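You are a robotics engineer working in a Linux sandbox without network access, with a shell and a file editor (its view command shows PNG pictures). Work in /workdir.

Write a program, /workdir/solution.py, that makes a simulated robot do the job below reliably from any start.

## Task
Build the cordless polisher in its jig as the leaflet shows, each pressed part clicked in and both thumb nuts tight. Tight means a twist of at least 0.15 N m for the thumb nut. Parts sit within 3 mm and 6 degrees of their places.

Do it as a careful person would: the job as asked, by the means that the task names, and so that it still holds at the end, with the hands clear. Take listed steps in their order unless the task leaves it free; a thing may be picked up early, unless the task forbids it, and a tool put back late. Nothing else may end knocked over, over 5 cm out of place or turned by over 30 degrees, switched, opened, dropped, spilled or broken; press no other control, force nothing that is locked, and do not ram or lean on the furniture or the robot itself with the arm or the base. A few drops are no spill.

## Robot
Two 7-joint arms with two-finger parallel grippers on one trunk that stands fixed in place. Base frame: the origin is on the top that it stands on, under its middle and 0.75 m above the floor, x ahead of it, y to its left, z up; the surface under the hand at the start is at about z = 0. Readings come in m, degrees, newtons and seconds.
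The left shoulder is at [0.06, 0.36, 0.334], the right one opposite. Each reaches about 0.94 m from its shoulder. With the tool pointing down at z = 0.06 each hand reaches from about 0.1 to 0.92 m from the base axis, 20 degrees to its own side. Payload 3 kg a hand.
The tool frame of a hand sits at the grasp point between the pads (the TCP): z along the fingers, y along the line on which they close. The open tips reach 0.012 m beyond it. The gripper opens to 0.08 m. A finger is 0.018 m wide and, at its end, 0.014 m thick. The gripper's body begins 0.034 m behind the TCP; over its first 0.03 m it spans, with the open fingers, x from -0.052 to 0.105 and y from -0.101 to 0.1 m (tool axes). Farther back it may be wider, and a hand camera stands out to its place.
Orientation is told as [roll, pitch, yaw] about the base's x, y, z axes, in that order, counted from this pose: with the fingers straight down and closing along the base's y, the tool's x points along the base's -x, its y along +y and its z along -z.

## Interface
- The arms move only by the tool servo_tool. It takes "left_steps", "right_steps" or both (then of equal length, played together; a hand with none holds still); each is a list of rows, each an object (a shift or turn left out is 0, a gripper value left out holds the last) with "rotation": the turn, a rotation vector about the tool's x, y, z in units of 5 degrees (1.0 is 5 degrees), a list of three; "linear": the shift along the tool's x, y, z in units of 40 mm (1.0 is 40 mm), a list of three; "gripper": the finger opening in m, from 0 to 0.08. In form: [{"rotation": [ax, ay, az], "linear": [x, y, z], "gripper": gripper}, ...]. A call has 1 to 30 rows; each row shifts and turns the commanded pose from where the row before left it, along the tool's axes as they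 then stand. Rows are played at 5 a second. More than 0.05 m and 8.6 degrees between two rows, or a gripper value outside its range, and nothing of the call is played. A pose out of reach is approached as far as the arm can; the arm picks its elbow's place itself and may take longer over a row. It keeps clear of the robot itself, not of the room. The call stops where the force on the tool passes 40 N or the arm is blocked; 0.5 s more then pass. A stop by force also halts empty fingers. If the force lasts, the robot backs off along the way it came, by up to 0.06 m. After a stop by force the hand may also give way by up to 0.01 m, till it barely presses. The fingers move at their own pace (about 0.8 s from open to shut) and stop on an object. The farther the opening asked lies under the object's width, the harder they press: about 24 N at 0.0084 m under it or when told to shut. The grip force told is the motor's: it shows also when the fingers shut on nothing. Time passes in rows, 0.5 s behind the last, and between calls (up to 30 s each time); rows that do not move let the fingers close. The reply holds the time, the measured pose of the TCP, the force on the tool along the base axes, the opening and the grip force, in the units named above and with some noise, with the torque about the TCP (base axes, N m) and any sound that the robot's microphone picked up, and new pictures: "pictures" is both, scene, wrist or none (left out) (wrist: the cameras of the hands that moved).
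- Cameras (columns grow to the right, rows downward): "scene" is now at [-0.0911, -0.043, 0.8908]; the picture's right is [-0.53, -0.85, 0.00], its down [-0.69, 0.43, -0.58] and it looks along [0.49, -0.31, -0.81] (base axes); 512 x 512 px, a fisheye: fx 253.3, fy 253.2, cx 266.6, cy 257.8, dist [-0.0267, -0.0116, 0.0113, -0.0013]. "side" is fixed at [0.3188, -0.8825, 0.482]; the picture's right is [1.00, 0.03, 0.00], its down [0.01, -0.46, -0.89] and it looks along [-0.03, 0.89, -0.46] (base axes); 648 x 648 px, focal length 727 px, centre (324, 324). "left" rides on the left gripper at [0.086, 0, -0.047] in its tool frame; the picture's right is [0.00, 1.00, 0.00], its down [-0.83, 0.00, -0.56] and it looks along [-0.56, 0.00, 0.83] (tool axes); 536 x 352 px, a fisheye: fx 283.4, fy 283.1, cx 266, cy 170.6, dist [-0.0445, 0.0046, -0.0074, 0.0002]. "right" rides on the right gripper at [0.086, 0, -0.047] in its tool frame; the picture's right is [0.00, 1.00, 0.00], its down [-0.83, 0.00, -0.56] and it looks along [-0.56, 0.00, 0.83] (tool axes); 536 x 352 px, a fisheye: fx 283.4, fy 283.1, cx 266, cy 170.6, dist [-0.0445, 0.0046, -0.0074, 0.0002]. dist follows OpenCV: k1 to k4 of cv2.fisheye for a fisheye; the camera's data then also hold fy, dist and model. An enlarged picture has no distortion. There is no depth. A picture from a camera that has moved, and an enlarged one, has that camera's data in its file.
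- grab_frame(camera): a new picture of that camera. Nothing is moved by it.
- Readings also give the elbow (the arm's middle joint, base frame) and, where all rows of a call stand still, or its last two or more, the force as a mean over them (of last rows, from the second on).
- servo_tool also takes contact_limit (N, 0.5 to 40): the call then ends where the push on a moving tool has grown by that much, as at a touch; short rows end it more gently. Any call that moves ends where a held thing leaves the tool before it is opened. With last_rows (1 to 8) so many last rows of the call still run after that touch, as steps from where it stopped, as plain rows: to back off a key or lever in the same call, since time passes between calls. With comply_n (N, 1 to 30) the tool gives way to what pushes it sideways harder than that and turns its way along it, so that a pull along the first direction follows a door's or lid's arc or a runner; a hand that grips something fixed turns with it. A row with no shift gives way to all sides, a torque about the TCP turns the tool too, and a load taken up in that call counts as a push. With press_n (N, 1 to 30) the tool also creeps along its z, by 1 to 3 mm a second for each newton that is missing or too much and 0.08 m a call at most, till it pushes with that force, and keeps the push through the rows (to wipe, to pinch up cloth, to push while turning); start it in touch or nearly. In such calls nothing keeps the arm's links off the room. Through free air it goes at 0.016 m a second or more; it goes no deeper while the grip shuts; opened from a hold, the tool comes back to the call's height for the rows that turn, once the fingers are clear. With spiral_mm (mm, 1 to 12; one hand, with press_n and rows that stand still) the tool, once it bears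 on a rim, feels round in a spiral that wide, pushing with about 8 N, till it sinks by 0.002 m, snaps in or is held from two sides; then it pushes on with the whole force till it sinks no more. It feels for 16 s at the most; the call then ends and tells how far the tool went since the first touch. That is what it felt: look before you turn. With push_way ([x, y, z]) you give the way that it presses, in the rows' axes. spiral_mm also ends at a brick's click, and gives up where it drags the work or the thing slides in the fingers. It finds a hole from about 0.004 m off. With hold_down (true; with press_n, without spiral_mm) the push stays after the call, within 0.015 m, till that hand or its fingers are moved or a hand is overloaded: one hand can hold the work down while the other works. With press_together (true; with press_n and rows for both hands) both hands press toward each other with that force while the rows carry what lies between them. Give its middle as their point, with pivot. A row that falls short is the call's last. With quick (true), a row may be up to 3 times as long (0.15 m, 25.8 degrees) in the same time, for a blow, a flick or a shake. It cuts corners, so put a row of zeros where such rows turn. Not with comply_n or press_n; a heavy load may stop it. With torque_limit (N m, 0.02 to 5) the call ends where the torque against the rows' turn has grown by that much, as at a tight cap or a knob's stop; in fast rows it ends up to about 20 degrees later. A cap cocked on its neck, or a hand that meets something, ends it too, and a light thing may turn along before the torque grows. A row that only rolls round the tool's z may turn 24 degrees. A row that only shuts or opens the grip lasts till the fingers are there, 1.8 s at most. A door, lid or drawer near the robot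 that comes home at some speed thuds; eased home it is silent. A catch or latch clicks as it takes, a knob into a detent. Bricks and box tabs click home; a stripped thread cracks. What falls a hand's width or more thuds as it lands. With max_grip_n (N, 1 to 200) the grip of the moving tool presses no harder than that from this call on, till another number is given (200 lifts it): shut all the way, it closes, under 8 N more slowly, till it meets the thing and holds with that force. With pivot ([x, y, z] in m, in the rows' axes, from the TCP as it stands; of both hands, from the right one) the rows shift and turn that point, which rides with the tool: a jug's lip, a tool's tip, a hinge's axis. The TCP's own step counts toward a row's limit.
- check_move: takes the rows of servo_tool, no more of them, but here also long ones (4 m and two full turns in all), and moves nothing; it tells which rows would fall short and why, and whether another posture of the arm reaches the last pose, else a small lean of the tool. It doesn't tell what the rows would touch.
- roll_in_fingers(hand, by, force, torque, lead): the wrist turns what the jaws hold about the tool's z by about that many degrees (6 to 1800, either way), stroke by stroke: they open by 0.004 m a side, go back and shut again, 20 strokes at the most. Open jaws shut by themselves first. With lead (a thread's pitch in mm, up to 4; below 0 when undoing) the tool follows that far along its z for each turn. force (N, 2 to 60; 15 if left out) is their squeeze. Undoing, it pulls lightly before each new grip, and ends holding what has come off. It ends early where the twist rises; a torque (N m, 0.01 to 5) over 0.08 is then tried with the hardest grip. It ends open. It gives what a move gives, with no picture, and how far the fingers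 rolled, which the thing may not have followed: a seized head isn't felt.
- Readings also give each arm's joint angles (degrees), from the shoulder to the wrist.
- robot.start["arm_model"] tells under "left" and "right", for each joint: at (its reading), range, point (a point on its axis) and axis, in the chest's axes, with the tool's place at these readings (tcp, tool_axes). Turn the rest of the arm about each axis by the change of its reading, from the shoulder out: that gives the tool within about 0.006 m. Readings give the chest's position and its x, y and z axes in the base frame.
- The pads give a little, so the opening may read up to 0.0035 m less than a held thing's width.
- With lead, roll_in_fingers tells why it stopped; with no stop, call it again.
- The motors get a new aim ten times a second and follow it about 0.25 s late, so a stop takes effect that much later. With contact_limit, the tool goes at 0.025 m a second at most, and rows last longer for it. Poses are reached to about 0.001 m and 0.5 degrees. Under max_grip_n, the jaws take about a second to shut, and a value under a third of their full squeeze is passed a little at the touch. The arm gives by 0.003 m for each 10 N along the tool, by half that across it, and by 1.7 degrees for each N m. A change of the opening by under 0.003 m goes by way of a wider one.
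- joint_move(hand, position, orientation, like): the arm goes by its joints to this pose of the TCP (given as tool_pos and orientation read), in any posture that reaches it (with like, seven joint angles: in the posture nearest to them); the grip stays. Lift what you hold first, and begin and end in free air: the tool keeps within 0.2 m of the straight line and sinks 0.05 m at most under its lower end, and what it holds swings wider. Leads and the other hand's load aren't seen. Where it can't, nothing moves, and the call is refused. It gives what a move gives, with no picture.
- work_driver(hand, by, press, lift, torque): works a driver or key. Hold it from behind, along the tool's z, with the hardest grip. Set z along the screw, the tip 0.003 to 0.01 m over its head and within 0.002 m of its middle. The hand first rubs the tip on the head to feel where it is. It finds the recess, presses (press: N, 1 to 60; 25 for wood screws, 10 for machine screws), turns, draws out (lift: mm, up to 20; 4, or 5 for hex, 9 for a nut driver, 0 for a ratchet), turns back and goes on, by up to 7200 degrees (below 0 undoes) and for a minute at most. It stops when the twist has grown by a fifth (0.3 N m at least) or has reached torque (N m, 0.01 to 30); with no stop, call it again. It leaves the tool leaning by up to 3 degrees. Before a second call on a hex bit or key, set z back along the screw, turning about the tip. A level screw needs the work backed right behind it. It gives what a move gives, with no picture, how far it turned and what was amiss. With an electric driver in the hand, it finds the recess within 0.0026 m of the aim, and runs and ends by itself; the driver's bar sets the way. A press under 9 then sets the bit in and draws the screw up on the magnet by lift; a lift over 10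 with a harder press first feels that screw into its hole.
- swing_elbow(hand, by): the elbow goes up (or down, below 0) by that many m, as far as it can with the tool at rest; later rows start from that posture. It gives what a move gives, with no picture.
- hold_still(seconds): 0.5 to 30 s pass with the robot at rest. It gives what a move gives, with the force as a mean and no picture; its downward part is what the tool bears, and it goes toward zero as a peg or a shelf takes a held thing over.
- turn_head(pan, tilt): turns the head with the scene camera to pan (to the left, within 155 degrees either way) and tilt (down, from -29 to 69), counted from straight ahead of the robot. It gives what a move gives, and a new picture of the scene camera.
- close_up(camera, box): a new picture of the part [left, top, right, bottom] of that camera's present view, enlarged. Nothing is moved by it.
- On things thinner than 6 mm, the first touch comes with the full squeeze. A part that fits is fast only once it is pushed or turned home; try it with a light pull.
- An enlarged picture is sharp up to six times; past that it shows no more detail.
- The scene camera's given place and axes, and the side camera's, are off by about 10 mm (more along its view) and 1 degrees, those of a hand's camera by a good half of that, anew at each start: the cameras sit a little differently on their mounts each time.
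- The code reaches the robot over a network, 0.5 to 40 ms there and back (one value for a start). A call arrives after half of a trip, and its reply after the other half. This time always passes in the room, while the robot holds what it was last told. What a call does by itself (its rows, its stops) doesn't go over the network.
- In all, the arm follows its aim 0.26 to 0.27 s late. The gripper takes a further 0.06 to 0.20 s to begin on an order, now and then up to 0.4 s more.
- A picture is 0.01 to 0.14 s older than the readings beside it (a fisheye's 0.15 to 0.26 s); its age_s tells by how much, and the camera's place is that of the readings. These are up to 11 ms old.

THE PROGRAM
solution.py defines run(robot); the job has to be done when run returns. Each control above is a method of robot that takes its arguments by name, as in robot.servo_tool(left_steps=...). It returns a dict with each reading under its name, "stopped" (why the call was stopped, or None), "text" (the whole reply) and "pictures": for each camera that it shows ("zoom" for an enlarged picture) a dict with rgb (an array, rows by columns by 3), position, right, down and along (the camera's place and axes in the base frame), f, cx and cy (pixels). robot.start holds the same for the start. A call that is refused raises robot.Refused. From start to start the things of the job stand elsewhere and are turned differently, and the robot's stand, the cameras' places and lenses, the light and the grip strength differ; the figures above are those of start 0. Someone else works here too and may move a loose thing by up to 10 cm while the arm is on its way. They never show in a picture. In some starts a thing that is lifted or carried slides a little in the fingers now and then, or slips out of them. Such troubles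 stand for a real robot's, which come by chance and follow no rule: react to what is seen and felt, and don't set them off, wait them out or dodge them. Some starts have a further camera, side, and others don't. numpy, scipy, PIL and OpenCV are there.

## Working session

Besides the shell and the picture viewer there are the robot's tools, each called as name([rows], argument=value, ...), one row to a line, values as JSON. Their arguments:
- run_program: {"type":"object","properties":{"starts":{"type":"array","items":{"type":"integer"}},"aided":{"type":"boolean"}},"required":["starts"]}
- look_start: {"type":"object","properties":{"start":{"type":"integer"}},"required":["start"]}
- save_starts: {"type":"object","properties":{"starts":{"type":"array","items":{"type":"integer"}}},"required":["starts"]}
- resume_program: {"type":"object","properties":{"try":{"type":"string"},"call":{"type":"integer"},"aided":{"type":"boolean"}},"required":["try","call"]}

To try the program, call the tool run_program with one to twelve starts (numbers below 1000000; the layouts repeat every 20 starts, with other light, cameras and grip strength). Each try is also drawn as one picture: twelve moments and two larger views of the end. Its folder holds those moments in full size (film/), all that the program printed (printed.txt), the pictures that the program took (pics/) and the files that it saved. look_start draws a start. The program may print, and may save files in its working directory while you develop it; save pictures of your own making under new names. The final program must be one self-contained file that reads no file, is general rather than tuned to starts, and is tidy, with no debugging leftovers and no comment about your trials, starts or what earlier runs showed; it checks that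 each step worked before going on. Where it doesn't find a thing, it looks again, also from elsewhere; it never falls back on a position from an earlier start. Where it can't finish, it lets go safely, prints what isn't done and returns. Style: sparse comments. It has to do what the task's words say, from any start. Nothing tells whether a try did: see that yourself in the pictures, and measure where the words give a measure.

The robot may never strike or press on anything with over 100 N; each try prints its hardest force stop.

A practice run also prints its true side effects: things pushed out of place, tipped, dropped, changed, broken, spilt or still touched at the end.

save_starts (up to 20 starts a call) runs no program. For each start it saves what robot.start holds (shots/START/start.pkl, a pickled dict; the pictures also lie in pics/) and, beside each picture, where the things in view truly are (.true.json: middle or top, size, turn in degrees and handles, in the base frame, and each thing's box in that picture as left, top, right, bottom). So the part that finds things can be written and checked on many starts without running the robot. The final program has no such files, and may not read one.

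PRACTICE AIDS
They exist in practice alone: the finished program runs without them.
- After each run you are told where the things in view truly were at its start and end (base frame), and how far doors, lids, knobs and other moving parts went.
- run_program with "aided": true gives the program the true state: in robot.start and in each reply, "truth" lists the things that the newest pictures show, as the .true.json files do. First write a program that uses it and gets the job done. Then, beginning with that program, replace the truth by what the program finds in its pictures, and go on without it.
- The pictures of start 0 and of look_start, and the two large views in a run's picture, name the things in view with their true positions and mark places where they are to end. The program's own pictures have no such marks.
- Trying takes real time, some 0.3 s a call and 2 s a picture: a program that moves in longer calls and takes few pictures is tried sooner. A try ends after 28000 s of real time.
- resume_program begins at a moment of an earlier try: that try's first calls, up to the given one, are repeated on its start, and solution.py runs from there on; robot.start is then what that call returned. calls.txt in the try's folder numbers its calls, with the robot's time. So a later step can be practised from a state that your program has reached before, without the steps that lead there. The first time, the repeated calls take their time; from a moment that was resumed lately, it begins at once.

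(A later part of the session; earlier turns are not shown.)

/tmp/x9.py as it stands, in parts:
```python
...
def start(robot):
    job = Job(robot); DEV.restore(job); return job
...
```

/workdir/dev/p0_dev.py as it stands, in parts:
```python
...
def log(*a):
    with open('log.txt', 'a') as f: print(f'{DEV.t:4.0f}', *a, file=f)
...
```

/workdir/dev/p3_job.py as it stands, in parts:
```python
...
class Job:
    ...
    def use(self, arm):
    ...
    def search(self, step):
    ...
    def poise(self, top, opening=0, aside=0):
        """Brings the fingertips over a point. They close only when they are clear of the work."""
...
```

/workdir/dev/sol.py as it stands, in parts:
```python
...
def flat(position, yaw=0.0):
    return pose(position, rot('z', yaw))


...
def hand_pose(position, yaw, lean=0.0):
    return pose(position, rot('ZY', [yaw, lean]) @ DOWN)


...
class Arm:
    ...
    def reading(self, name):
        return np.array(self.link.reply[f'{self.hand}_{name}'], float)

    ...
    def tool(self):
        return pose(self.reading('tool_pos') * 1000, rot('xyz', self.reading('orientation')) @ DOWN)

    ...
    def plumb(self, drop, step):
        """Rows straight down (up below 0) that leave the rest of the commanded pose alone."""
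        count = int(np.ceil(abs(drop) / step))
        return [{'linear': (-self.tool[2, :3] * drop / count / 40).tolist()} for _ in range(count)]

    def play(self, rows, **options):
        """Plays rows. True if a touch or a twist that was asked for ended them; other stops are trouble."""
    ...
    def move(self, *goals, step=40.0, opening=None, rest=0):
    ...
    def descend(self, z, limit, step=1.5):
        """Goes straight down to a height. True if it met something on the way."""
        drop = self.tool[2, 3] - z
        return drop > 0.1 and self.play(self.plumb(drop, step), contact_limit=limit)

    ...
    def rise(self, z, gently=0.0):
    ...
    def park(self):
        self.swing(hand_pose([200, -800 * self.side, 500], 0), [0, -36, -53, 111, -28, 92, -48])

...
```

```bash
cd /workdir; for r in 042 043 044; do for d in runs/${r}_*; do echo $d; grep -vE "settle|carry|plan|grip|entry|seat|==|\*\*\*|SPIRAL|tamp" $d/log.txt | cut -c1-130 | head -12; done; done | head -210
```

```text
runs/042_start0
  76    SHORT [0.6 6.9 8.5] [ 38.5  60.2  53.5  81.6 -50.9  63.9 -90.8] ['t: 76.0']
  96 ENTRY -2.3 False [-0.1  1.3  0.1] []
  97 OPEN [] {'spindle': [272.0, 80.0, 39.0, 0], 'g plate': [272.0, 80.0, 71.0, 0]}
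 107 PRESS plate v 0 0.4 [-0.3  0.   1.1] ['pop', 'snap']
 108 UP [] {'spindle': [272.0, 80.0, 39.0, 0], 'g plate': [272.0, 80.0, 70.0, 0]}
 136 ENTRY -1.6 False [ 0.3 -0.3 -0.2] []
 137 OPEN [] {'spindle': [272.0, 80.0, 39.0, 0], 'g plate': [272.0, 80.0, 70.0, 0], 'ing pad': [272.0, 80.0, 90.0, 0]}
 147 PRESS pad v 0 0.2 [-0.1 -0.5  1.9] ['snap']
 148 UP [] {'spindle': [272.0, 80.0, 39.0, 0], 'g plate': [272.0, 80.0, 70.0, 0], 'ing pad': [272.0, 80.0, 88.0, 0]}
runs/042_start1
  98 ENTRY -0.9 True [0.1 0.3 0.7] ['pop']
  99 OPEN [] {'spindle': [272.0, 80.0, 39.0, 0], 'g plate': [272.0, 80.0, 71.0, 0]}
 107 PRESS plate v 1 0.3 [0.  0.1 0.1] ['snap']
 108 UP [] {'spindle': [272.0, 80.0, 39.0, 0], 'g plate': [272.0, 80.0, 70.0, 0]}
 140 ENTRY -2.2 False [-0.2  0.1 -0.9] []
 142 OPEN [] {'spindle': [272.0, 80.0, 39.0, 0], 'g plate': [272.0, 80.0, 70.0, 0], 'ing pad': [272.0, 80.0, 90.0, 0]}
 152 PRESS pad v 1 0.2 [0.3 0.4 2.4] ['snap']
 153 UP [] {'spindle': [272.0, 80.0, 39.0, 0], 'g plate': [272.0, 80.0, 70.0, 0], 'ing pad': [272.0, 80.0, 88.0, 0]}
runs/042_start10
  48    SHORT [0.62 1.55 6.1 ] [ 66.2  18.5  -1.7 139.4   2.2  21.5 -27.4] ['t: 47.7']
 102 ENTRY -1.7 False [ 0.5 -0.5  0.3] []
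 103 OPEN [] {'spindle': [272.0, 81.0, 39.0, 0], 'g plate': [272.0, 81.0, 71.0, 0]}
 107    STOP servo_tool stopped in row 1 (left hand): the force on the tool passed its limit at 40 N (the readings are from after 
runs/042_start11
  10    SHORT [-0.7 -3.6 -3.2] [ 58.6  23.7   5.5 123.6  -4.3  32.7  22.6] ['t: 10.3']
  12    SHORT [1.9 3.  2.3] [ 60.4  33.8   3.6 120.1  -4.5  26.4  22.3] ['t: 11.5']
 104 ENTRY -0.6 True [-0.8 -0.1  0.9] []
 105 OPEN [] {'spindle': [272.0, 80.0, 39.0, 0], 'g plate': [272.0, 80.0, 71.0, 0]}
 112    STOP servo_tool stopped in row 2 (left hand): the force on the tool passed its limit at 40 N (the readings are from after 
 112 PRESS plate v 5 0.7 [-0.3 -0.8 -0.3] ['pop', 'snap']
 113 UP [] {'spindle': [272.0, 80.0, 39.0, 0], 'g plate': [272.0, 80.0, 70.0, 0]}
 144 ENTRY -2.6 False [-0.6 -0.3 -0.8] []
 145 OPEN [] {'spindle': [272.0, 80.0, 39.0, 0], 'g plate': [272.0, 80.0, 70.0, 0], 'ing pad': [272.0, 80.0, 90.0, 0]}
 152 PRESS pad v 5 -0.1 [-1.4  1.9 18.9] ['snap']
 153 UP [] {'spindle': [273.0, 80.0, 39.0, 0], 'g plate': [273.0, 80.0, 70.0, 0], 'ing pad': [273.0, 80.0, 88.0, 0]}
runs/042_start2
  88 ENTRY -1.4 False [-0.4  0.1 -0.4] []
  89 OPEN [] {'spindle': [272.0, 80.0, 39.0, 0], 'g plate': [272.0, 80.0, 71.0, 0]}
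  94    STOP servo_tool stopped in row 4 (left hand): the force on the tool passed its limit at 44 N (the readings are from after 
runs/042_start3
  74    SHORT [2.3 4.8 4.2] [ 39.1  61.   53.1  80.5 -51.2  64.2 -77.3] ['t: 74.1']
  93 ENTRY -2.5 False [-0.1  0.5 -0.5] ['pop']
  94 OPEN [] {'spindle': [272.0, 80.0, 40.0, 0], 'g plate': [272.0, 80.0, 72.0, 0]}
 103 PRESS plate v 3 0.4 [ 0.6 -0.1  2.6] ['snap']
 104 UP [] {'spindle': [272.0, 80.0, 39.0, 0], 'g plate': [272.0, 80.0, 70.0, 0]}
 130 ENTRY -2.5 False [ 0.1 -1.1 -0.3] []
 131 OPEN [] {'spindle': [272.0, 80.0, 39.0, 0], 'g plate': [272.0, 80.0, 70.0, 0], 'ing pad': [272.0, 80.0, 90.0, 0]}
 141 PRESS pad v 3 -0.2 [-0.7  0.4  7.3] ['snap']
 142 UP [] {'spindle': [272.0, 80.0, 39.0, 0], 'g plate': [272.0, 80.0, 70.0, 0], 'ing pad': [272.0, 80.0, 88.0, 0]}
runs/042_start4
runs/042_start5
runs/042_start6
  97 ENTRY -1.3 False [ 0.1 -0.4  0.1] []
  99 OPEN [] {'spindle': [272.0, 80.0, 39.0, 0], 'g plate': [272.0, 80.0, 71.0, 0]}
 107 PRESS plate v 0 1.0 [ 0.3 -0.2 -0.6] ['snap']
 108 UP [] {'spindle': [272.0, 80.0, 39.0, 0], 'g plate': [272.0, 80.0, 70.0, 0]}
 138 ENTRY -2.2 False [ 0.5 -0.5 -0.6] []
 140 OPEN [] {'spindle': [272.0, 80.0, 39.0, 0], 'g plate': [272.0, 80.0, 70.0, 0], 'ing pad': [272.0, 80.0, 90.0, 0]}
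 150 PRESS pad v 0 0.0 [-0.1 -0.4  0.5] ['snap']
 151 UP [] {'spindle': [272.0, 80.0, 39.0, 0], 'g plate': [272.0, 80.0, 70.0, 0], 'ing pad': [272.0, 80.0, 88.0, 0]}
runs/042_start7
  72    SHORT [2.5 3.8 8.1] [ 38.5  60.6  53.6  81.2 -51.6  63.4 -77.1] ['t: 71.8']
  91 ENTRY -0.1 True [-0.1 -0.3 -0.1] []
  92 OPEN [] {'spindle': [272.0, 81.0, 39.0, 0], 'g plate': [271.0, 30.0, 25.0, 177]}
  98 PRESS plate v 1 -4.5 [-0.2 -1.  -0.4] []
  99 UP [] {'spindle': [272.0, 81.0, 39.0, 0], 'g plate': [271.0, 30.0, 25.0, 177]}
 125 ENTRY -2.3 False [0.3 0.4 0. ] []
 126 OPEN [] {'spindle': [272.0, 80.0, 39.0, 0], 'g plate': [271.0, 30.0, 25.0, 177], 'ing pad': [274.0, 79.0, 73.0, 14]}
 133 PRESS pad v 1 -2.9 [-0.1 -0.1  1.7] []
 134 UP [] {'spindle': [272.0, 80.0, 39.0, 0], 'g plate': [271.0, 30.0, 25.0, 177], 'ing pad': [274.0, 79.0, 73.0, 14]}
runs/042_start8
  89 ENTRY -2.4 False [ 0.2 -0.3 -0.6] ['pop']
  90 OPEN [] {'spindle': [272.0, 80.0, 40.0, 0], 'g plate': [272.0, 80.0, 72.0, 0]}
  94 PRESS plate v 2 0.1 [-1.7  2.7 30.8] ['snap']
  95 UP [] {'spindle': [272.0, 80.0, 39.0, 0], 'g plate': [272.0, 80.0, 70.0, 0]}
 125 ENTRY -1.9 False [-0.6 -0.1  0.2] []
 126 OPEN [] {'spindle': [272.0, 80.0, 39.0, 0], 'g plate': [272.0, 80.0, 70.0, 0], 'ing pad': [272.0, 80.0, 90.0, 0]}
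 133 PRESS pad v 2 0.0 [-1.5  3.  21.5] ['snap']
 134 UP [] {'spindle': [272.0, 79.0, 39.0, 0], 'g plate': [272.0, 79.0, 70.0, 0], 'ing pad': [272.0, 79.0, 88.0, 0]}
runs/042_start9
  91 ENTRY -1.7 False [ 0.5  1.3 -0.7] []
  92 OPEN [] {'spindle': [272.0, 80.0, 39.0, 0], 'g plate': [272.0, 80.0, 71.0, 0]}
 100 PRESS plate v 3 0.3 [ 0.1 -0.1  4.1] ['pop', 'snap']
 101 UP [] {'spindle': [272.0, 80.0, 39.0, 0], 'g plate': [272.0, 80.0, 70.0, 0]}
 127 ENTRY -2.5 False [-0.6 -0.3 -0.2] []
 128 OPEN [] {'spindle': [272.0, 80.0, 39.0, 0], 'g plate': [272.0, 80.0, 70.0, 0], 'ing pad': [272.0, 80.0, 90.0, 0]}
 136 PRESS pad v 3 0.1 [-0.1 -0.5  3.6] ['snap']
 137 UP [] {'spindle': [272.0, 80.0, 39.0, 0], 'g plate': [272.0, 80.0, 70.0, 0], 'ing pad': [272.0, 80.0, 88.0, 0]}
runs/043_start0
runs/043_start1
runs/043_start10
  91 ENTRY -2.0 False [-1.2  1.   0.5] []
  93 OPEN [] {'spindle': [272.0, 80.0, 39.0, 0], 'g plate': [272.0, 80.0, 71.0, 0], 'ing pad': [230.0, -430.0, 17.0, 0]}
 121 ENTRY -3.3 False [ 0.   0.1 -1.2] []
 122 OPEN [] {'spindle': [272.0, 80.0, 39.0, 0], 'g plate': [272.0, 80.0, 71.0, 0], 'ing pad': [272.0, 79.0, 91.0, 0]}
 152 CREEP top 105.5 
      110.8[ 0.4  0.1 -0.3]
      109.8[0.3 0.2 0.4]
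      109.8[-0.9 -0.2 -0.2]
      108.6[-1.   0.3  0.7]
      108.6[1.1 0.1 0.9]
      108.6[0.7 0.4 0.1]
      107.8[-0.6 -0.3  1. ]
runs/043_start2
  90 DROP [] {'spindle': [272.0, 80.0, 39.0, 0], 'g plate': [132.0, 78.0, 20.0, 153], 'ing pad': [230.0, -430.0, 17.0, 0]}
 116 CREEP top 89.2 
      92.8[ 0.3  0.  -0.2]
      92.2[ 0.3  0.  -1.1]
      92.1[ 0.1  0.4 -0.2]
      91.0[ 0.9  0.4 -0.1]
      91.0[ 1.4 -0.6  1.8]
      90.2[-0.7 -0.1 -0.9]
      90.2[-0.2 -0.1 -0.5]
      90.3[-0.9 -0.3  0. ]
      88.6[ 0.3  0.2 -0.4]
      88.6[ 0.1 -0.2 -0.4]
runs/043_start3
 116 ENTRY -1.0 True [0.1 0.9 0.3] []
 117 OPEN [] {'spindle': [272.0, 80.0, 39.0, 0], 'g plate': [271.0, 80.0, 71.0, 0], 'ing pad': [230.0, -430.0, 17.0, 0]}
 122 NUDGE [] {'spindle': [272.0, 80.0, 39.0, 0], 'g plate': [272.0, 80.0, 71.0, 0], 'ing pad': [230.0, -430.0, 17.0, 0]}
 148 CREEP top 89.2 
      91.7[-0.2 -0.3 -0.9]
      91.7[-0.5  0.1  0.2]
      91.7[-0.7  0.  -0.5]
      90.9[ 0.2 -1.1  0.9]
      90.2[-0.5  0.1  0.3]['pop', 'snap']
      90.2[-0.2  0.2 -0.7]
      89.7[-0.9  0.8  0.2]
      89.6[-0.1 -0.2 -0.2]
runs/043_start6
  12    SHORT [ 4.2 -1.3  0. ] [ 63.9  33.7   0.  120.8   0.2  25.3  18.7] ['t: 11.9']
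  98 ENTRY -0.6 True [ 0.4 -0.8  0.3] ['pop']
  99 OPEN [] {'spindle': [272.0, 80.0, 39.0, 0], 'g plate': [272.0, 80.0, 71.0, 0], 'ing pad': [230.0, -430.0, 17.0, 0]}
 105 NUDGE [] {'spindle': [272.0, 80.0, 39.0, 0], 'g plate': [272.0, 80.0, 71.0, 0], 'ing pad': [230.0, -430.0, 17.0, 0]}
 113 PRESS ['snap']
 114 UP [] {'spindle': [272.0, 80.0, 39.0, 0], 'g plate': [272.0, 80.0, 70.0, 0], 'ing pad': [230.0, -430.0, 17.0, 0]}
 120 REGRIP 49.099999999999994 []
 122 LIFT [0.8 0.2 0. ] [] {'spindle': [272.0, 79.0, 44.0, 1], 'g plate': [273.0, 79.0, 74.0, 1], 'ing pad': [230.0, -430.0, 17.0,
 123 BACK []
runs/043_start8
  94 ENTRY -3.0 False [1.1 0.7 0.2] []
  95 OPEN [] {'spindle': [272.0, 80.0, 39.0, 0], 'g plate': [272.0, 80.0, 71.0, 0], 'ing pad': [230.0, -430.0, 17.0, 0]}
 122 CREEP top 83.4 
      86.7[ 0.3  0.  -0.1]
      85.5[-0.2 -0.8 -0.4]
      85.5[ 0.4  0.4 -0.3]
      85.5[-0.9 -0.8  0.1]
      84.9[-0.5 -0.1  2. ]
      84.9[-0.4  0.4  1.8]
      83.7[0.1 0.1 1.1]['snap']
      83.3[0.7 0.9 6.4]['pop']
      83.4[-0.4  2.9 11.3]
runs/043_start9
  90 ENTRY -0.0 True [ 1.2  0.4 -0.2] []
  91 OPEN [] {'spindle': [273.0, 81.0, 39.0, 0], 'g plate': [273.0, 80.0, 71.0, 0], 'ing pad': [230.0, -430.0, 17.0, 0]}
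 115 CREEP top 83.4 
      85.5[-1.2  0.  -0.2]
      85.5[-0.5  0.1 -0.3]
      85.5[ 0.  -0.6 -0.4]
      84.9[-0.3  0.6  1.2]
      83.8[-0.4  0.4  1.4]['snap']
      83.8[-0.9  0.9  1.5]
      83.4[-1.1  1.9  7. ]['pop']
      83.4[-1.3  1.3  6.6]
      83.3[-0.5  0.7  5.7]
runs/044_start0
 103 ENTRY -1.8 False []
 106 OPEN [] {' button': [272.0, -57.0, 52.0, 0]}
 116 TAP button 0 2.0/-0.3 2.0/0.3 2.0/0.4 0.7/0.9['snap'] up []
 137 ENTRY -1.8 False []
 139 OPEN [] {'g plate': [272.0, 80.0, 71.0, 0]}
 150 TAP plate 6 2.4/0.1 1.9/0.8 2.0/0.9 0.9/0.1['snap'] up []
 174 ENTRY 0.5 False []
 176 OPEN [] {'ing pad': [273.0, 80.0, 90.0, 0]}
 189 TAP pad 0 2.1/-0.3 2.1/0.4 2.1/0.2 0.9/0.3['snap'] up []
runs/044_start1
 106 ENTRY -0.9 False []
 108 OPEN [] {' button': [272.0, -57.0, 52.0, 0]}
 118 TAP button 0 2.7/-0.1 1.6/0.4 1.8/0.5 0.6/-0.7['snap'] up []
 138 ENTRY -1.8 False []
 140 OPEN [] {'g plate': [272.0, 80.0, 71.0, 0]}
 156 TAP plate 10 1.5/2.4 0.9/2.0 0.9/1.4 0.4/5.4['pop', 'snap'] up []
 187 ENTRY 0.4 False []
 189 OPEN [] {'ing pad': [272.0, 80.0, 90.0, 0]}
 202 TAP pad 8 1.9/0.0 1.9/0.4 1.5/1.1 0.8/1.7['snap'] up []
runs/044_start10
  96 repick the fingers did not close on the power button
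 116 ENTRY -1.4 False []
 119 OPEN [] {' button': [287.0, -2.0, 16.0, 180]}
 138 TAP button 4 -1.4/0.1 -1.4/-0.3 -2.5/-0.1 -2.5/-0.7 up []
 158 ENTRY -1.9 False ['pop']
 161 RECLICK ['snap']
 164 ENTRY -1.8 False ['pop']
 167 RECLICK ['snap']
 171 ENTRY -1.3 False []
 173 OPEN [] {'g plate': [272.0, 79.0, 71.0, 0]}
 184 TAP plate 14 1.5/1.4 1.5/0.6 1.5/1.3 0.6/0.0['snap'] up []
 210 ENTRY -0.3 False []
runs/044_start11
  10    SHORT [-0.5 -3.2 -2.9] [ 58.3  23.7   5.8 123.5  -3.8  32.9  22.1] ['t: 10.3']
 119 ENTRY -0.7 False []
 121 OPEN [] {' button': [347.0, -98.0, 12.0, 180]}
 141 TAP button 4 -1.0/-0.2 -2.6/0.4 -2.7/0.5 -2.7/-0.1 up []
 166 ENTRY -1.0 True []
 168 OPEN [] {'g plate': [271.0, 81.0, 71.0, 0]}
 187 TAP plate 18 1.7/1.1 1.0/1.0 1.2/1.0 0.5/5.1['snap'] up []
 198    SHORT [-5.   -0.9   0.59] [ 62.6  67.5  25.7  49.7  -8.7  61.7 -73.9] ['t: 198.1']
 221 ENTRY 0.7 False []
 224 OPEN [] {'ing pad': [272.0, 80.0, 90.0, 0]}
```

```bash
cd /workdir; for d in runs/047_start{0,1,2,5}; do echo $d; grep -E "creep|tap |thread|\*\*\*|== (pow|back|pol)" $d/log.txt | sed -n '/== pow\|== back/,$p' | cut -c1-100 | head -42; done | head -150
```

```text
runs/047_start0
  77 == power button 68
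 101       creep 4.0 [271.9 -57.3] [-0.3  0.4  0.5]
 102       creep 3.0 [271.7 -57.2] [ 0.   0.5 -0.5]
 102       creep 3.2 [271.8 -57.3] [ 0.2  0.3 -0.2]
 103       creep 3.1 [271.8 -57.3] [-0.6  0.6 -0.6]
 104       creep 3.1 [271.8 -57.3] [ 0.4  0.3 -0.9]
 104       creep 1.7 [272.  -57.3] [ 0.9 -0.8  0.2]
 105       creep 1.8 [272.  -57.3] [-0.5  0.5  0.3]
 106       creep 1.8 [272.  -57.3] [0.8 0.2 0.4]
 107       creep 0.8 [272.1 -57.2] [0.4 0.6 0.2]
 107       creep 1.0 [272.1 -57.2] [0.2 0.5 0.4]
 108       creep 0.9 [272.1 -57.2] [ 0.8 -0.7  0. ]
 109       creep 0.9 [272.1 -57.2] [ 0.4 -0.3  0.4]
 110       creep -0.2 [272.1 -57.2] [-0.7 -0.4  0.2]
 110    thread button [0. 0.] [ 0.19 -0.07] -2.5 False []
 118       creep 5.2 [271.7 -57.5] [ 0.  -0.7  0. ]
 119       creep 5.2 [271.7 -57.5] [-0.1 -0.4  0.6]
 119       creep 4.3 [271.8 -57.5] [-0.9  0.   0.2]
 120       creep 4.3 [271.8 -57.5] [-0.3  0.7 -0.5]
 121    *** heard: snap call 108
 121       creep 3.1 [271.7 -57.4] [-0.2  0.3 -0.3]
 121    tap button 0 0.6 [-0.2  0.3 -0.3] ['snap']
 122 == backing plate 109
 141       creep 3.1 [272.   81.3] [-0.3 -0.2  0.1]
 142       creep 3.1 [272.   81.3] [-0.2 -0.4 -0.7]
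 143       creep 2.4 [272.1  81.3] [-0.5  0.4 -0.3]
 143       creep 2.4 [272.   81.3] [-0.6 -0.5 -0.9]
 144       creep 2.4 [272.   81.3] [ 0.1 -0.9 -0.2]
 145       creep 1.3 [272.1  81.3] [ 0.1  0.1 -0.8]
 146       creep 1.3 [272.1  81.4] [0.5 0.3 0. ]
 146       creep 1.3 [272.1  81.3] [ 0.3  0.7 -0.3]
 147       creep -0.1 [272.   81.2] [ 0.2 -0.3  0.5]
 147    thread plate [0. 0.] [ 0.21 -0.08] -1.7 False []
 154       creep 5.6 [271.3  94.8] [-0.4  0.6 -0.1]
 155       creep 4.6 [271.4  94.9] [ 0.7  0.2 -0.1]
 155       creep 4.6 [271.4  95. ] [-0.1 -1.2 -0.1]
 156       creep 4.6 [271.4  95. ] [ 0.5  0.3 -0.4]
 157    *** heard: snap call 142
 157       creep 3.5 [271.3  94.9] [ 0.1  0.1 -0.1]
 157    tap plate 15 1.0 [ 0.1  0.1 -0.1] ['snap']
 158 == polishing pad 143
 187       creep 1.9 [271.9  79.5] [ 1.1 -0.8  0.3]
runs/047_start1
  87 == power button 77
 118       creep 4.8 [272.3 -57.5] [0.  0.5 0.9]
 118       creep 3.9 [272.4 -57.8] [-0.4 -0.4  0.3]
 119       creep 4.0 [272.4 -57.8] [-0.4 -0.4 -1. ]
 120       creep 3.1 [272.2 -57.4] [1.2 0.1 0.1]
 121       creep 3.2 [272.2 -57.4] [-0.2 -1.  -0.2]
 121       creep 3.1 [272.2 -57.4] [-0.9  0.3 -0.2]
 122       creep 1.6 [272.3 -57.6] [ 0.   0.4 -0.2]
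 123       creep 1.8 [272.4 -57.6] [-0.1  0.1  0.5]
 124       creep 1.8 [272.4 -57.6] [-0.5 -0.7  0.2]
 124       creep 0.6 [272.1 -57.7] [-0.9 -0.2  0. ]
 125       creep 0.8 [272.2 -57.7] [ 0.1 -0.4 -0.2]
 126       creep 0.8 [272.1 -57.7] [-0.3 -1.5  0.5]
 127       creep 0.8 [272.2 -57.7] [-0.2  0.6 -0.4]
 128       creep -0.1 [272.3 -57. ] [-1.4 -0.2 -0.3]
 128    thread button [0. 0.] [ 1.06 -0.3 ] -2.4 False []
 137       creep 6.2 [272.5 -57.3] [0.5 0.5 0.6]
 138       creep 6.3 [272.7 -56.3] [ 0.  -0.4 -0.2]
 138       creep 6.3 [272.7 -56.3] [-0.5 -0.1  0.1]
 139       creep 5.1 [272.8 -56.2] [-0.1 -0.6  0.4]
 140       creep 5.2 [272.7 -56.3] [0.5 0.7 0.8]
 141       creep 5.2 [272.7 -56.2] [-0.3 -0.5 -0.4]
 141       creep 4.3 [272.8 -56.5] [0.3 0.1 0.1]
 142       creep 4.3 [272.7 -56.4] [ 0.  -0.6  0.6]
 143       creep 4.3 [272.7 -56.4] [-0.2  0.1 -0.2]
 144    *** heard: snap, pop call 129
 144       creep 3.2 [272.3 -57.3] [-0.1 -0.1 -0.5]
 144    tap button 0 0.7 [-0.1 -0.1 -0.5] ['pop', 'snap']
 153 == backing plate 135
 192       creep 3.9 [272.6  78. ] [-0.2  0.  -0.3]
 193       creep 2.9 [272.3  77.9] [-0.6  0.2 -0.7]
 194       creep 2.9 [271.   77.7] [-0.2 -0.2  0.6]
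 194       creep 2.9 [271.   77.7] [0.5 0.1 0.1]
 195       creep 2.9 [271.1  77.8] [ 0.2 -0.4 -0.2]
 196       creep 1.8 [271.   77.7] [0.8 0.  0.4]
 197       creep 1.7 [271.8  77.1] [-0.1 -0.4 -0.8]
 197       creep 1.7 [271.8  77.2] [ 0.2 -0.2  0.2]
 198       creep 1.3 [272.3  77.5] [-1.2  0.5  5.8]
 198    thread plate [0. 0.] [-2.23 -0.33] -0.3 True []
 205       creep 3.6 [272.1  79.9] [ 0.1  0.  -0.3]
 205       creep 3.7 [272.1  79.9] [ 0.5  0.9 -0.6]
 206       creep 2.8 [272.2  79.9] [0.2 0.6 0. ]
runs/047_start2
runs/047_start5
  58 == backing plate 46
  93       creep 3.7 [272.2  79.7] [ 0.3  0.5 -0.6]
  94       creep 2.7 [271.7  80.5] [-0.6 -0.5 -1. ]
  95       creep 2.7 [271.8  80.6] [ 0.4  0.1 -0.3]
  95       creep 2.7 [271.7  80.5] [-0.4  0.2 -0.1]
  96       creep 1.6 [271.7  80.6] [-0.6 -0.2 -1.2]
  97       creep 1.7 [271.8  80.6] [-0.2  0.5 -0.5]
  98       creep 1.7 [271.8  80.6] [ 0.  -0.1 -0.5]
  98       creep 1.7 [271.8  80.6] [0.1 0.1 0.2]
  99       creep 1.1 [272.1  80.3] [-0.7 -1.1  2.7]
 100       creep 1.2 [272.1  80.2] [-0.8 -0.8 -0.1]
 101       creep 1.2 [272.1  80.2] [-1.  -0.7  0.2]
 101       creep 1.2 [272.1  80.2] [-0.3 -0.1  0.5]
 102       creep -0.1 [271.9  79.9] [ 0.3 -0.4  0. ]
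 102    thread plate [0. 0.] [0.23 0.17] -1.7 False []
 109       creep 5.9 [273.   94.9] [ 0.  -0.5  0.6]
 110       creep 5.9 [273.   94.9] [ 0.7 -0.3  0.2]
 110       creep 4.8 [272.1  94.6] [0.1 1.3 0.1]
 111       creep 3.9 [272.1  94.1] [-0.9 -0.7  0.2]
 112       creep 3.8 [272.1  94.2] [0.3 0.  2. ]
 113       creep 3.8 [272.2  94.2] [0.1 0.3 1.6]
 114       creep 3.8 [272.2  94.2] [ 0.3 -0.5  1.3]
 114    *** heard: snap call 99
 114       creep 3.1 [272.4  94.6] [0.1 0.3 1.5]
 114    tap plate 15 0.6 [0.1 0.3 1.5] ['snap']
 115 == polishing pad 100
 144       creep 0.2 [273.3  79.9] [ 0.3 -0.8 -0.7]
 145       creep 0.4 [272.1  79.8] [ 0.8  0.1 -0.4]
 146       creep 0.3 [272.1  79.8] [-0.3  0.5 -1.3]
 147       creep -0.9 [272.1  79.9] [-0.1 -0.4  0.4]
 147    thread pad [0. 0.] [ 0.1  -0.23] -0.4 False []
 155       creep 5.9 [271.2  96.2] [-0.7 -0.2  1.4]
 156       creep 5.9 [271.2  96.2] [-0.1  0.6  0.7]
 157       creep 4.9 [271.2  96.3] [ 0.2  1.2 -0.4]
 157       creep 4.1 [271.3  96.2] [-0.5  0.2  1.2]
 158       creep 4.1 [271.3  96.2] [-0.2  0.   1.3]
 159       creep 4.1 [271.3  96.2] [-0.3  1.   0.9]
 160    *** heard: snap call 194
 160       creep 3.3 [271.1  96.1] [-0.4 -0.8  1.4]
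 160    tap pad 17 0.8 [-0.4 -0.8  1.4] ['snap']
```

```bash
cd /workdir; grep -h PULL runs/039_start7{4,5,6}/log.txt | cut -c1-220 | head -24; echo; cat runs/049_start3/log.txt | cut -c1-150 | head -70; for d in runs/044_* runs/047_*; do grep -hE "TAP|  tap " $d/log.txt | cut -c1-110; done
```

```text
 825 PULL before {'earing': 16.0, 'e bush': 32.0, 'motor': 21.0, 'y pack': 20.0, ' shell': 31.0, 'e ring': 49.0, 'pindle': 39.0, 'ontrol': 32.0, 'switch': 32.0, 'mb nut': 49.0, ' wheel': 50.0, 'button': 50.0, ' plate': 7
 832 PULL button grip 15.7 25.1 [-0.4 -0.3 -0.5]
 846 PULL button 1.4:2.1 1.4:0.3 2.2:-1.2 3.3:-0.5 4.4:0.3 5.1:0.5 5.1:-0.3 5.8:-0.2 7.0:-0.2 8.0:-0.8  {'earing': 16.0, 'e bush': 32.0, 'motor': 21.0, 'y pack': 20.0, ' shell': 31.0, 'e ring': 49.0, 'pindle': 39.0, 'ont
 862 PULL wheel grip 14.7 24.4 [-0.2  1.3  0.3]
 866 PULL wheel 0.0:0.5 1.0:-1.0 POP {'earing': 16.0, 'e bush': 32.0, 'motor': 21.0, 'y pack': 20.0, ' shell': 31.0, 'e ring': 49.0, 'pindle': 39.0, 'ontrol': 32.0, 'switch': 33.0, 'mb nut': 49.0, ' wheel': 52.0, 'button
 878 PULL pad grip 53.699999999999996 20.5 [ 0.3 -0.1  0.7]
 892 PULL pad 1.2:1.7 1.2:1.7 1.6:-3.4 3.4:-4.0 3.3:-3.3 4.0:-3.7 4.5:-3.6 5.3:-4.7 6.2:-3.2 6.2:-3.3  {'earing': 20.0, 'e bush': 38.0, 'motor': 25.0, 'y pack': 21.0, ' shell': 34.0, 'e ring': 54.0, 'pindle': 45.0, 'ontr
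 878 PULL before {'earing': 16.0, 'e bush': 32.0, 'motor': 21.0, 'y pack': 20.0, ' shell': 31.0, 'e ring': 49.0, 'pindle': 39.0, 'ontrol': 32.0, 'switch': 31.0, 'mb nut': 49.0, ' wheel': 50.0, 'button': 50.0, ' plate': 7
 889 PULL button grip 15.9 13.9 [-0.5  0.6 -0.1]
 902 PULL button 0.0:0.2 1.4:0.6 2.0:0.5 2.0:-0.4 3.2:0.6 4.3:0.2 4.3:-0.1 5.1:-0.1 6.0:-0.3 7.0:0.1  {'earing': 16.0, 'e bush': 32.0, 'motor': 21.0, 'y pack': 20.0, ' shell': 31.0, 'e ring': 49.0, 'pindle': 39.0, 'ontro
 916 PULL wheel grip 15.2 13.9 [-0.3  0.4  1.1]
 922 PULL wheel 0.6:-1.2 0.6:-1.6 1.6:0.3 POP {'earing': 16.0, 'e bush': 32.0, 'motor': 21.0, 'y pack': 20.0, ' shell': 31.0, 'e ring': 49.0, 'pindle': 39.0, 'ontrol': 32.0, 'switch': 33.0, 'mb nut': 49.0, ' wheel': 52.0
 935 PULL pad grip 54.4 14.2 [-0.2  0.3 -0.6]
 949 PULL pad 1.0:1.9 1.0:1.7 1.7:-3.5 2.4:-3.3 3.6:-4.5 4.1:-3.3 4.5:-4.2 4.9:-3.5 6.3:-4.1 6.8:-3.5  {'earing': 21.0, 'e bush': 39.0, 'motor': 26.0, 'y pack': 21.0, ' shell': 34.0, 'e ring': 54.0, 'pindle': 46.0, 'ontr
 989 PULL before {'earing': 16.0, 'e bush': 32.0, 'motor': 21.0, 'y pack': 20.0, ' shell': 31.0, 'e ring': 49.0, 'pindle': 39.0, 'ontrol': 32.0, 'switch': 32.0, 'mb nut': 49.0, ' wheel': 50.0, 'button': 50.0, ' plate': 7
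1002 PULL button grip 16.2 20.7 [ 0.  -0.2  0.3]
1016 PULL button 0.0:-0.1 1.3:1.0 1.3:1.2 2.2:0.1 3.1:0.4 4.0:0.1 4.9:-0.1 4.9:0.2 5.9:-0.5 6.7:-0.4  {'earing': 16.0, 'e bush': 32.0, 'motor': 21.0, 'y pack': 20.0, ' shell': 31.0, 'e ring': 49.0, 'pindle': 39.0, 'ontro
1030 PULL wheel grip 14.5 19.8 [-1.   3.3  1.1]
1032 PULL wheel 0.0:0.3 2.0:0.7 POP {'earing': 16.0, 'e bush': 32.0, 'motor': 21.0, 'y pack': 20.0, ' shell': 31.0, 'e ring': 49.0, 'pindle': 39.0, 'ontrol': 32.0, 'switch': 33.0, 'mb nut': 49.0, ' wheel': 52.0, 'button'
1047 PULL pad grip 53.8 20.7 [0.4 0.6 1.2]
1060 PULL pad 1.5:1.8 1.6:1.0 1.6:1.1 2.0:-2.9 2.5:-3.8 3.4:-3.6 3.8:-3.1 5.5:-3.8 6.0:-4.5 7.3:-4.3  {'earing': 21.0, 'e bush': 39.0, 'motor': 26.0, 'y pack': 21.0, ' shell': 34.0, 'e ring': 55.0, 'pindle': 46.0, 'ontro

 492    settle 4 [-0.54 -0.08  0.4 ]
 496    *** heard: pop call 9
 496       rock -1.3 [-0.2 -0.1  4. ] [1.1 0.7 0.4] [-0.01 -0.05  0.  ] []
 497       rock -2.9 [ 0.9 -0.1  3.7] [ 1.7 -1.  -1.5] [-0.03 -0.09 -0.03] []
 498       rock -4.2 [1.2 0.1 3.9] [ 3.5 -0.3 -0.1] [-0.04 -0.15  0.02] []
 498       rock -5.6 [ 1.1 -0.5  4.3] [ 4.8  0.7 -1.5] [-0.02 -0.27  0.02] []
 499       rock -6.9 [ 1.4 -0.2  4.8] [ 5.6  0.  -1.4] [-0.06 -0.27  0.01] []
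 500       rock -9.1 [0.8 0.2 5.8] [2.9 0.2 1. ] [-0.01 -0.08  0.02] []
 501       rock -10.5 [ 1.3 -0.7  5.3] [4.2 0.1 0.5] [ 0.   -0.1  -0.04] []
 504    prised button [-0.1  1.2 10.1] [ 0.1  0.2 -3.7] 15.8 []
 506       rock 1.1 [-2.1  1.1  5. ] [ 0.8 -0.2 -1.2] [-0.05 -0.04  0.04] []
 507       rock 2.6 [-2.8  1.5  5. ] [-0.6 -0.9  0.3] [-0.06  0.02  0.03] []
 508       rock 3.9 [-3.4  1.6  5.1] [-1.1 -1.1  0.2] [-0.02  0.03  0.  ] []
 508       rock 5.6 [-2.5  1.1  5.8] [-1.1 -0.2 -0.3] [ 0.01 -0.01  0.01] []
 509       rock 6.9 [-2.5  0.8  5.4] [-1.8  1.  -0.6] [ 0.    0.08 -0.01] []
 510       rock 8.5 [-3.   1.2  5.1] [-3.6  1.1 -0.8] [0.02 0.08 0.01] []
 510       rock 9.8 [-3.5  1.3  5.2] [-3.6  1.2 -0.8] [-0.01  0.08  0.02] []
 514    prised button [ 0.3 -1.  10.9] [ 0.4  1.4 -4.8] 15.8 []
 516       rock -1.3 [1.4 0.1 5.1] [-0.3  0.7  0.3] [-0.02  0.03  0.01] []
 517       rock -2.8 [ 1.9 -0.5  4.8] [ 1.5  0.6 -0.5] [ 0.03 -0.07  0.01] []
 517       rock -4.1 [ 2.2 -0.8  4.9] [ 3.9  1.  -0.9] [ 0.04 -0.14  0.04] []
 518       rock -5.5 [ 2.1 -0.7  5.7] [3.4 0.6 1.2] [ 0.   -0.11  0.  ] []
 519       rock -7.2 [ 1.9 -0.6  5.4] [ 1.  -1.   2.9] [-0.01  0.   -0.02] []
 520       rock -8.8 [ 2.  -0.4  5.4] [0.7 0.2 0.4] [ 0.02 -0.02 -0.03] []
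 520       rock -10.2 [ 2.1 -1.   4.9] [3.3 1.6 1. ] [ 0.04 -0.08  0.  ] []
 524    prised button [-1.   0.1 10.8] [-0.1  0.1 -3.6] 15.8 []
 526 TROUBLE the power button did not come off again
 528 {'p shell': [271.0, -31.0, 31.0, 0], ' button': [272.0, -57.0, 52.0, 0]}
 528    plan [-135.    0.] [ 230.  -345.    26.2] False 64.0 tried 1 room 12.0
 533    SHORT [-1.5 -4.8 -0.2] [ 40.5  71.5  54.3  75.4 -59.6  62.7 -32.5] ['t: 533.1']
 535    settle 3 [ 0.13 -0.44  0.2 ]
 538    grip [ 0.6  0.3 -0.7] gap 48.8 24.1
 538    carry [14, 14, 14, 14, 14, 14, 20, 47, 59, 59, 59, 59, 59, 62, 62, 62, 62, 62, 59, 59, 74, 75, 75, 75] x [231. 253. 272.] 1.00
 547    settle 1 [-0.23 -0.03 -0.  ]
 550       creep 0.7 [272.1  78.9] [-0.3  1.8  2.8]
 550       creep 0.3 [272.1  79.1] [-2.8  2.8  3.9]
 550    thread plate [0. 0.] [-0.9   0.23] -1.2 True []
 552    settle 1 [-0.   -0.26  0.3 ]
 555       creep 0.0 [271.3  80.2] [ 0.4 -0.3  0. ]
 555       creep 0.0 [271.3  80.2] [-0.4 -1.   0.1]
 556       creep 0.0 [271.3  80.2] [-0.5  0.3 -0.2]
 557    *** heard: pop call 70
 557       creep -1.1 [272.6  80.8] [ 0.  -0.7 -1.2]
 557    thread plate [0. 0.] [ 0.76 -0.3 ] -2.6 False ['pop']
 561    settle 4 [ 0.2   0.45 -0.3 ]
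 563    *** heard: snap call 77
 563    press pin -0.1 ['snap']
 567    settle 4 [ 0.4   0.34 -0.5 ]
 569    thread plate [0. 0.] [-0.54  0.5 ] -2.7 False []
 573    settle 1 [ 0.46  0.06 -0.2 ]
 576    *** heard: snap call 90
 576    jab 0.0
 576    tap plate 15 6.0 [0.9 0.7 0.9] ['snap']
 584    plan [-150.  -16.] [ 230.   -430.     28.21] False 70.0 tried 38 room 12.0
 587    SHORT [ 0.5  -0.4  -5.61] [ 65.7  67.   18.7  49.2  -2.   61.1 -76.1] ['t: 586.7']
 588    SHORT [-0.1  -2.3   5.49] [ 66.9  75.1  18.6  42.4  -2.4  60.1 -77.7] ['t: 588.0']
 589    settle 1 [-0.13  0.31 -2.11]
 592    grip [-0.1   0.6   2.19] gap 54.2 24.1
 592    carry [8, 8, 8, 8, 8, 8, 8, 8, 14, 17, 29, 44, 56, 56, 56, 56, 56, 59, 59, 59, 59, 59, 71, 80, 83, 84, 84, 84] x [230. 252. 272.] 1.00
 601    settle 0 [-0.01 -0.13  0.2 ]
 603       creep 0.9 [271.1  80.8] [-0.2 -0.3  1. ]
 604       creep 0.9 [271.1  80.8] [ 0.3 -1.   0.1]
 604       creep 0.9 [271.1  80.8] [-0.1  0.9  0. ]
 605       creep 0.9 [271.1  80.8] [ 0.9 -0.3  0.1]
 606       creep 1.4 [271.4  80.2] [-1.   0.  -0.3]
 607       creep 1.4 [271.4  79.9] [ 0.3  0.1 -1.4]
 607       creep -0.1 [272.5  80.6] [ 0.2 -1.1 -0.5]
 607    thread pad [0. 0.] [ 1.53 -0.91] 0.4 False []
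 613    settle 5 [-0.5  -0.02  0.3 ]
 614    thread pad [0. 0.] [ 0.32 -0.9 ] -0.2 False []
 116 TAP button 0 2.0/-0.3 2.0/0.3 2.0/0.4 0.7/0.9['snap'] up []
 150 TAP plate 6 2.4/0.1 1.9/0.8 2.0/0.9 0.9/0.1['snap'] up []
 189 TAP pad 0 2.1/-0.3 2.1/0.4 2.1/0.2 0.9/0.3['snap'] up []
 118 TAP button 0 2.7/-0.1 1.6/0.4 1.8/0.5 0.6/-0.7['snap'] up []
 156 TAP plate 10 1.5/2.4 0.9/2.0 0.9/1.4 0.4/5.4['pop', 'snap'] up []
 202 TAP pad 8 1.9/0.0 1.9/0.4 1.5/1.1 0.8/1.7['snap'] up []
 138 TAP button 4 -1.4/0.1 -1.4/-0.3 -2.5/-0.1 -2.5/-0.7 up []
 184 TAP plate 14 1.5/1.4 1.5/0.6 1.5/1.3 0.6/0.0['snap'] up []
 222 TAP pad 8 1.7/2.0 1.7/0.8 1.7/1.2 0.9/0.4['snap'] up []
 141 TAP button 4 -1.0/-0.2 -2.6/0.4 -2.7/0.5 -2.7/-0.1 up []
 187 TAP plate 18 1.7/1.1 1.0/1.0 1.2/1.0 0.5/5.1['snap'] up []
 237 TAP pad 16 2.0/0.9 1.9/0.3 1.9/-0.5 0.8/1.2['snap'] up []
 117 TAP button 0 1.7/1.2 1.7/0.9 1.7/0.5 0.5/-0.3['snap'] up []
 160 TAP plate 14 2.5/-0.8 2.5/0.6 2.0/0.0 0.8/-0.9['snap'] up []
 202 TAP pad 16 1.8/0.5 0.8/1.3 0.9/0.5 0.6/4.2['snap'] up []
 146 TAP button 0 1.9/0.8 1.9/0.8 1.9/0.1 0.5/1.3['snap'] up []
 189 TAP plate 18 1.7/1.3 0.8/2.2 0.9/2.0 0.7/0.7['snap'] up []
 228 TAP pad 0 2.9/0.5 1.7/0.6 1.9/0.5 1.0/-0.6['pop', 'snap'] up []
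 123 TAP button 0 1.8/-0.8 1.8/-0.2 1.8/0.6 1.0/-0.6['snap'] up []
 160 TAP plate 10 1.5/1.4 1.5/1.0 0.9/2.5 0.6/2.1['snap'] up []
 204 TAP pad 16 0.9/0.7 0.9/1.1 0.9/0.6 0.6/2.0['pop', 'snap'] up []
 138 TAP button 4 1.4/2.3 1.4/2.0 1.4/1.3 0.2/1.3['pop', 'snap'] up []
 174 TAP plate 14 1.6/0.8 1.6/-0.1 1.8/0.7 0.8/0.5['snap'] up []
 218 TAP pad 0 1.6/0.0 1.5/0.6 1.5/1.9 0.6/0.8['snap'] up []
 116 TAP button 4 1.6/-0.2 1.1/1.7 1.0/1.3 0.6/0.6['snap'] up []
 165 TAP plate 18 0.9/1.9 0.9/1.2 0.9/1.6 0.4/1.8['pop', 'snap'] up []
 212 TAP pad 8 1.3/0.8 1.3/1.4 1.3/1.8 0.6/3.0['snap'] up []
 126 TAP button 4 1.7/1.1 1.0/1.4 1.0/2.4 0.6/1.7['snap'] up []
 163 TAP plate 6 2.6/0.0 1.9/0.7 1.9/0.8 0.7/-0.1['snap'] up []
 213 TAP pad 16 2.1/0.7 1.1/0.5 1.2/1.3 0.4/1.4['pop', 'snap'] up []
 128 TAP button 4 3.0/0.6 2.0/0.3 2.1/0.2 0.9/0.6['snap'] up []
 172 TAP plate 10 -2.7/0.8 -2.7/-0.7 -2.7/0.5 -3.7/-0.4 up []
 225 TAP pad 0 -1.0/-1.4 -2.2/-0.2 -2.1/0.6 -2.1/1.1 up []
 121    tap button 0 0.6 [-0.2  0.3 -0.3] ['snap']
 157    tap plate 15 1.0 [ 0.1  0.1 -0.1] ['snap']
 200    tap pad 0 1.6 [ 0.7  0.3 -0.1] ['snap']
 144    tap button 0 0.7 [-0.1 -0.1 -0.5] ['pop', 'snap']
 224    tap plate 15 0.9 [-1.  -0.1 -0.4] ['snap']
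 280    tap pad 13 1.6 [-0.2 -0.1  2.3] ['pop', 'snap']
 115    tap plate 15 0.6 [-0.7  1.   2.8] ['snap']
 160    tap pad 13 1.0 [-0.7  0.4  0.8] ['snap']
 147    tap plate 15 0.9 [-0.8  0.5  1.1] ['snap']
 200    tap pad 17 4.4 [ 0.   2.3 10. ] ['pop']
 162    tap button 0 0.4 [-0.3  1.   0.5] ['snap']
 203    tap plate 15 0.7 [-0.2 -0.2  0.1] ['snap']
 240    tap pad 0 1.6 [ 0.  -0.7  0.5] ['pop', 'snap']
 151    tap button 0 1.0 [ 0.4 -0.9 -0.1] ['pop', 'snap']
 213    tap plate 15 0.6 [-1.6  0.4  0.7] ['snap']
 262    tap pad 13 1.1 [-0.4 -0.3 -0.2] ['snap']
 114    tap plate 15 0.6 [0.1 0.3 1.5] ['snap']
 160    tap pad 17 0.8 [-0.4 -0.8  1.4] ['snap']
 128    tap plate 15 0.7 [0.8 0.2 0. ] ['pop', 'snap']
 172    tap pad 0 0.5 [ 0.2 -0.8  0.2] ['snap']
 116    tap plate 15 0.4 [-0.3  0.7  0.2] ['pop', 'snap']
 163    tap pad 13 0.8 [-0.1  0.4  0.8] ['snap']
 148    tap plate 15 0.8 [ 0.1  0.1 -0.4] ['snap']
 194    tap pad 17 1.3 [0.2 0.1 0.5] ['snap']
 141    tap plate 15 0.7 [0.8 0.  0.5] ['pop', 'snap']
 183    tap pad 0 0.9 [ 0.9  0.9 -0.2] ['snap']
```

```bash
cd /workdir; grep -n "switch\|button\|STEM\|'lid'\|LID_Z\|RIM_Z" dev/p1_vision.py | head -30; sed -n '/^def run/,$p' /tmp/x9.py
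```

```text
158:POCKETS = {'motor': (63, 44, 28), 'speed': (0, 18, 36), 'switch': (-27, 16, 24), 'battery': (-78, 68, 38)}
161:RIM_Z, FLOOR_Z, LID_Z, STUD_Z = 13.0, 4.0, 37.0, 47.1
166:    lines = [outline(274.4, 56.4, 13, RIM_Z), outline(267.6, 49.3, 9, RIM_Z - 0.3)[::-1],
192:STEM_PIN = pin_shape(2.8, 38, 47, 2.1, 0.7)
207:    'switch': Shape([block(15.9, 23.8, 19.9, 1, 0.85), rod(2.8, 20, 43, 2.1, 0.7)], [],
213:    'lid': Shape([block(274, 56, 24, 12.7, 0.5)], [circle(r, 24, u) for u, r in HOLES], [],
217:    'button': Shape([rod(8.4, 0.3, 12.4, 6.8, 1.5)], [circle(6.8, 12.4), circle(3.2, 0), circle(8.4, 0)],
521:                guesses.append((np.clip(1.3 - off / 4, 0, 1).sum() + view.share(apply(T, SHAPES['lid'].face), 'black'), T))
546:    guesses = lid_guesses(view, middle, reach) if kind == 'lid' else scan(view, shape, middle, reach, 4 + int(reach / 40))
552:            found.append((support * appearance(view, kind, T) * min(1, seen / (0.5 if kind == 'lid' else 0.95)), T))
570:        for T in lid_guesses(view, middle, reach) if kind == 'lid' else scan(view, shape, middle, reach):
579:    if found and kind in ('button', 'wheel', 'pad'):
def run(robot):
    job = blind(robot); arm = job.arm; job.done = STEPS[:11]; DEV.jab = True
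    def prise(step, names):
        try: heard(job); job.prise(step); job.link.events = {'pop'}; ok = True
        except Trouble as t: log('TROUBLE', t); job.release(step); ok = False
        log(zs(job, names)); return ok
    step = STEPS[10]; arm.rise(85)
    if prise(step, ('switch', 'button', 'top sh')):
        job.thread(step, job.seat(step)); job.release(step); job.tap(step, job.seat(step))
    heard(job); names = ('geared', 'plate', 'pad', 'top sh')
    step = STEPS[13]; seat = fetch(job, step)
    job.thread(step, seat); job.housing[:2, 3] += (arm.tool @ job.held - seat)[:2, 3]; job.release(step); job.tap(step, job.seat(step)); job.done.append(step); heard(job)
    step = STEPS[14]; seat = fetch(job, step)
    job.thread(step, seat); job.release(step); job.tap(step, seat); job.done.append(step); log(zs(job, names))
    if prise(step, names):
        arm.move(moved(arm.tool, [-50, -100, 0])); arm.move(at_height(arm.tool, 32)); arm.grip(70); job.held = None; arm.rise(120)
        prise(STEPS[13], names)
```

```bash
cd /workdir; cat dev/exp.py; cat > /tmp/x10.py <<'E'
def run(robot):
    import os, re
    n = int(re.search(r'start(\d+)', os.getcwd())[1])
    job = Job(robot)
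    for arm in job.arms: arm.rise(420)
    job.arms[n % 2].park(); job.housing = flat([272, -30, 6], 90)
    job.use(job.arms[1 - n % 2]); arm = job.arm
    for top in (np.array([272, -57, 75.]), np.array([272, 80, 95.])):
        for var in range(3):
            arm.move(hand_pose([240, 200 * arm.side, 150], 120 * arm.side))
            job.poise(top)
            if var == 1: arm.play([{}] * 25)
            arm.descend(top[2] + 3.2, 4)
            log('VAR', arm.hand, top, var)
            p, q = arm.tool[:3, 3], arm.reading('joint angles'); log(p, q)
            for i in range(10 if var < 2 else 5):
                arm.play(arm.plumb(0.3 if var < 2 else 1.1, 2))
                log('  ', arm.tool[:3, 3] - p, arm.reading('joint angles') - q, arm.reading('orientation'))
E
python dev/exp.py /tmp/x10.py
```

```text
"""exp.py file : dev build with run() replaced by the file's"""
import sys,subprocess
subprocess.run([sys.executable,'/workdir/dev/build.py','dev']+sys.argv[2:])
s=open('/workdir/solution.py').read()+open(sys.argv[1]).read()
compile(s,'x','exec'); open('/workdir/solution.py','w').write(s)
```

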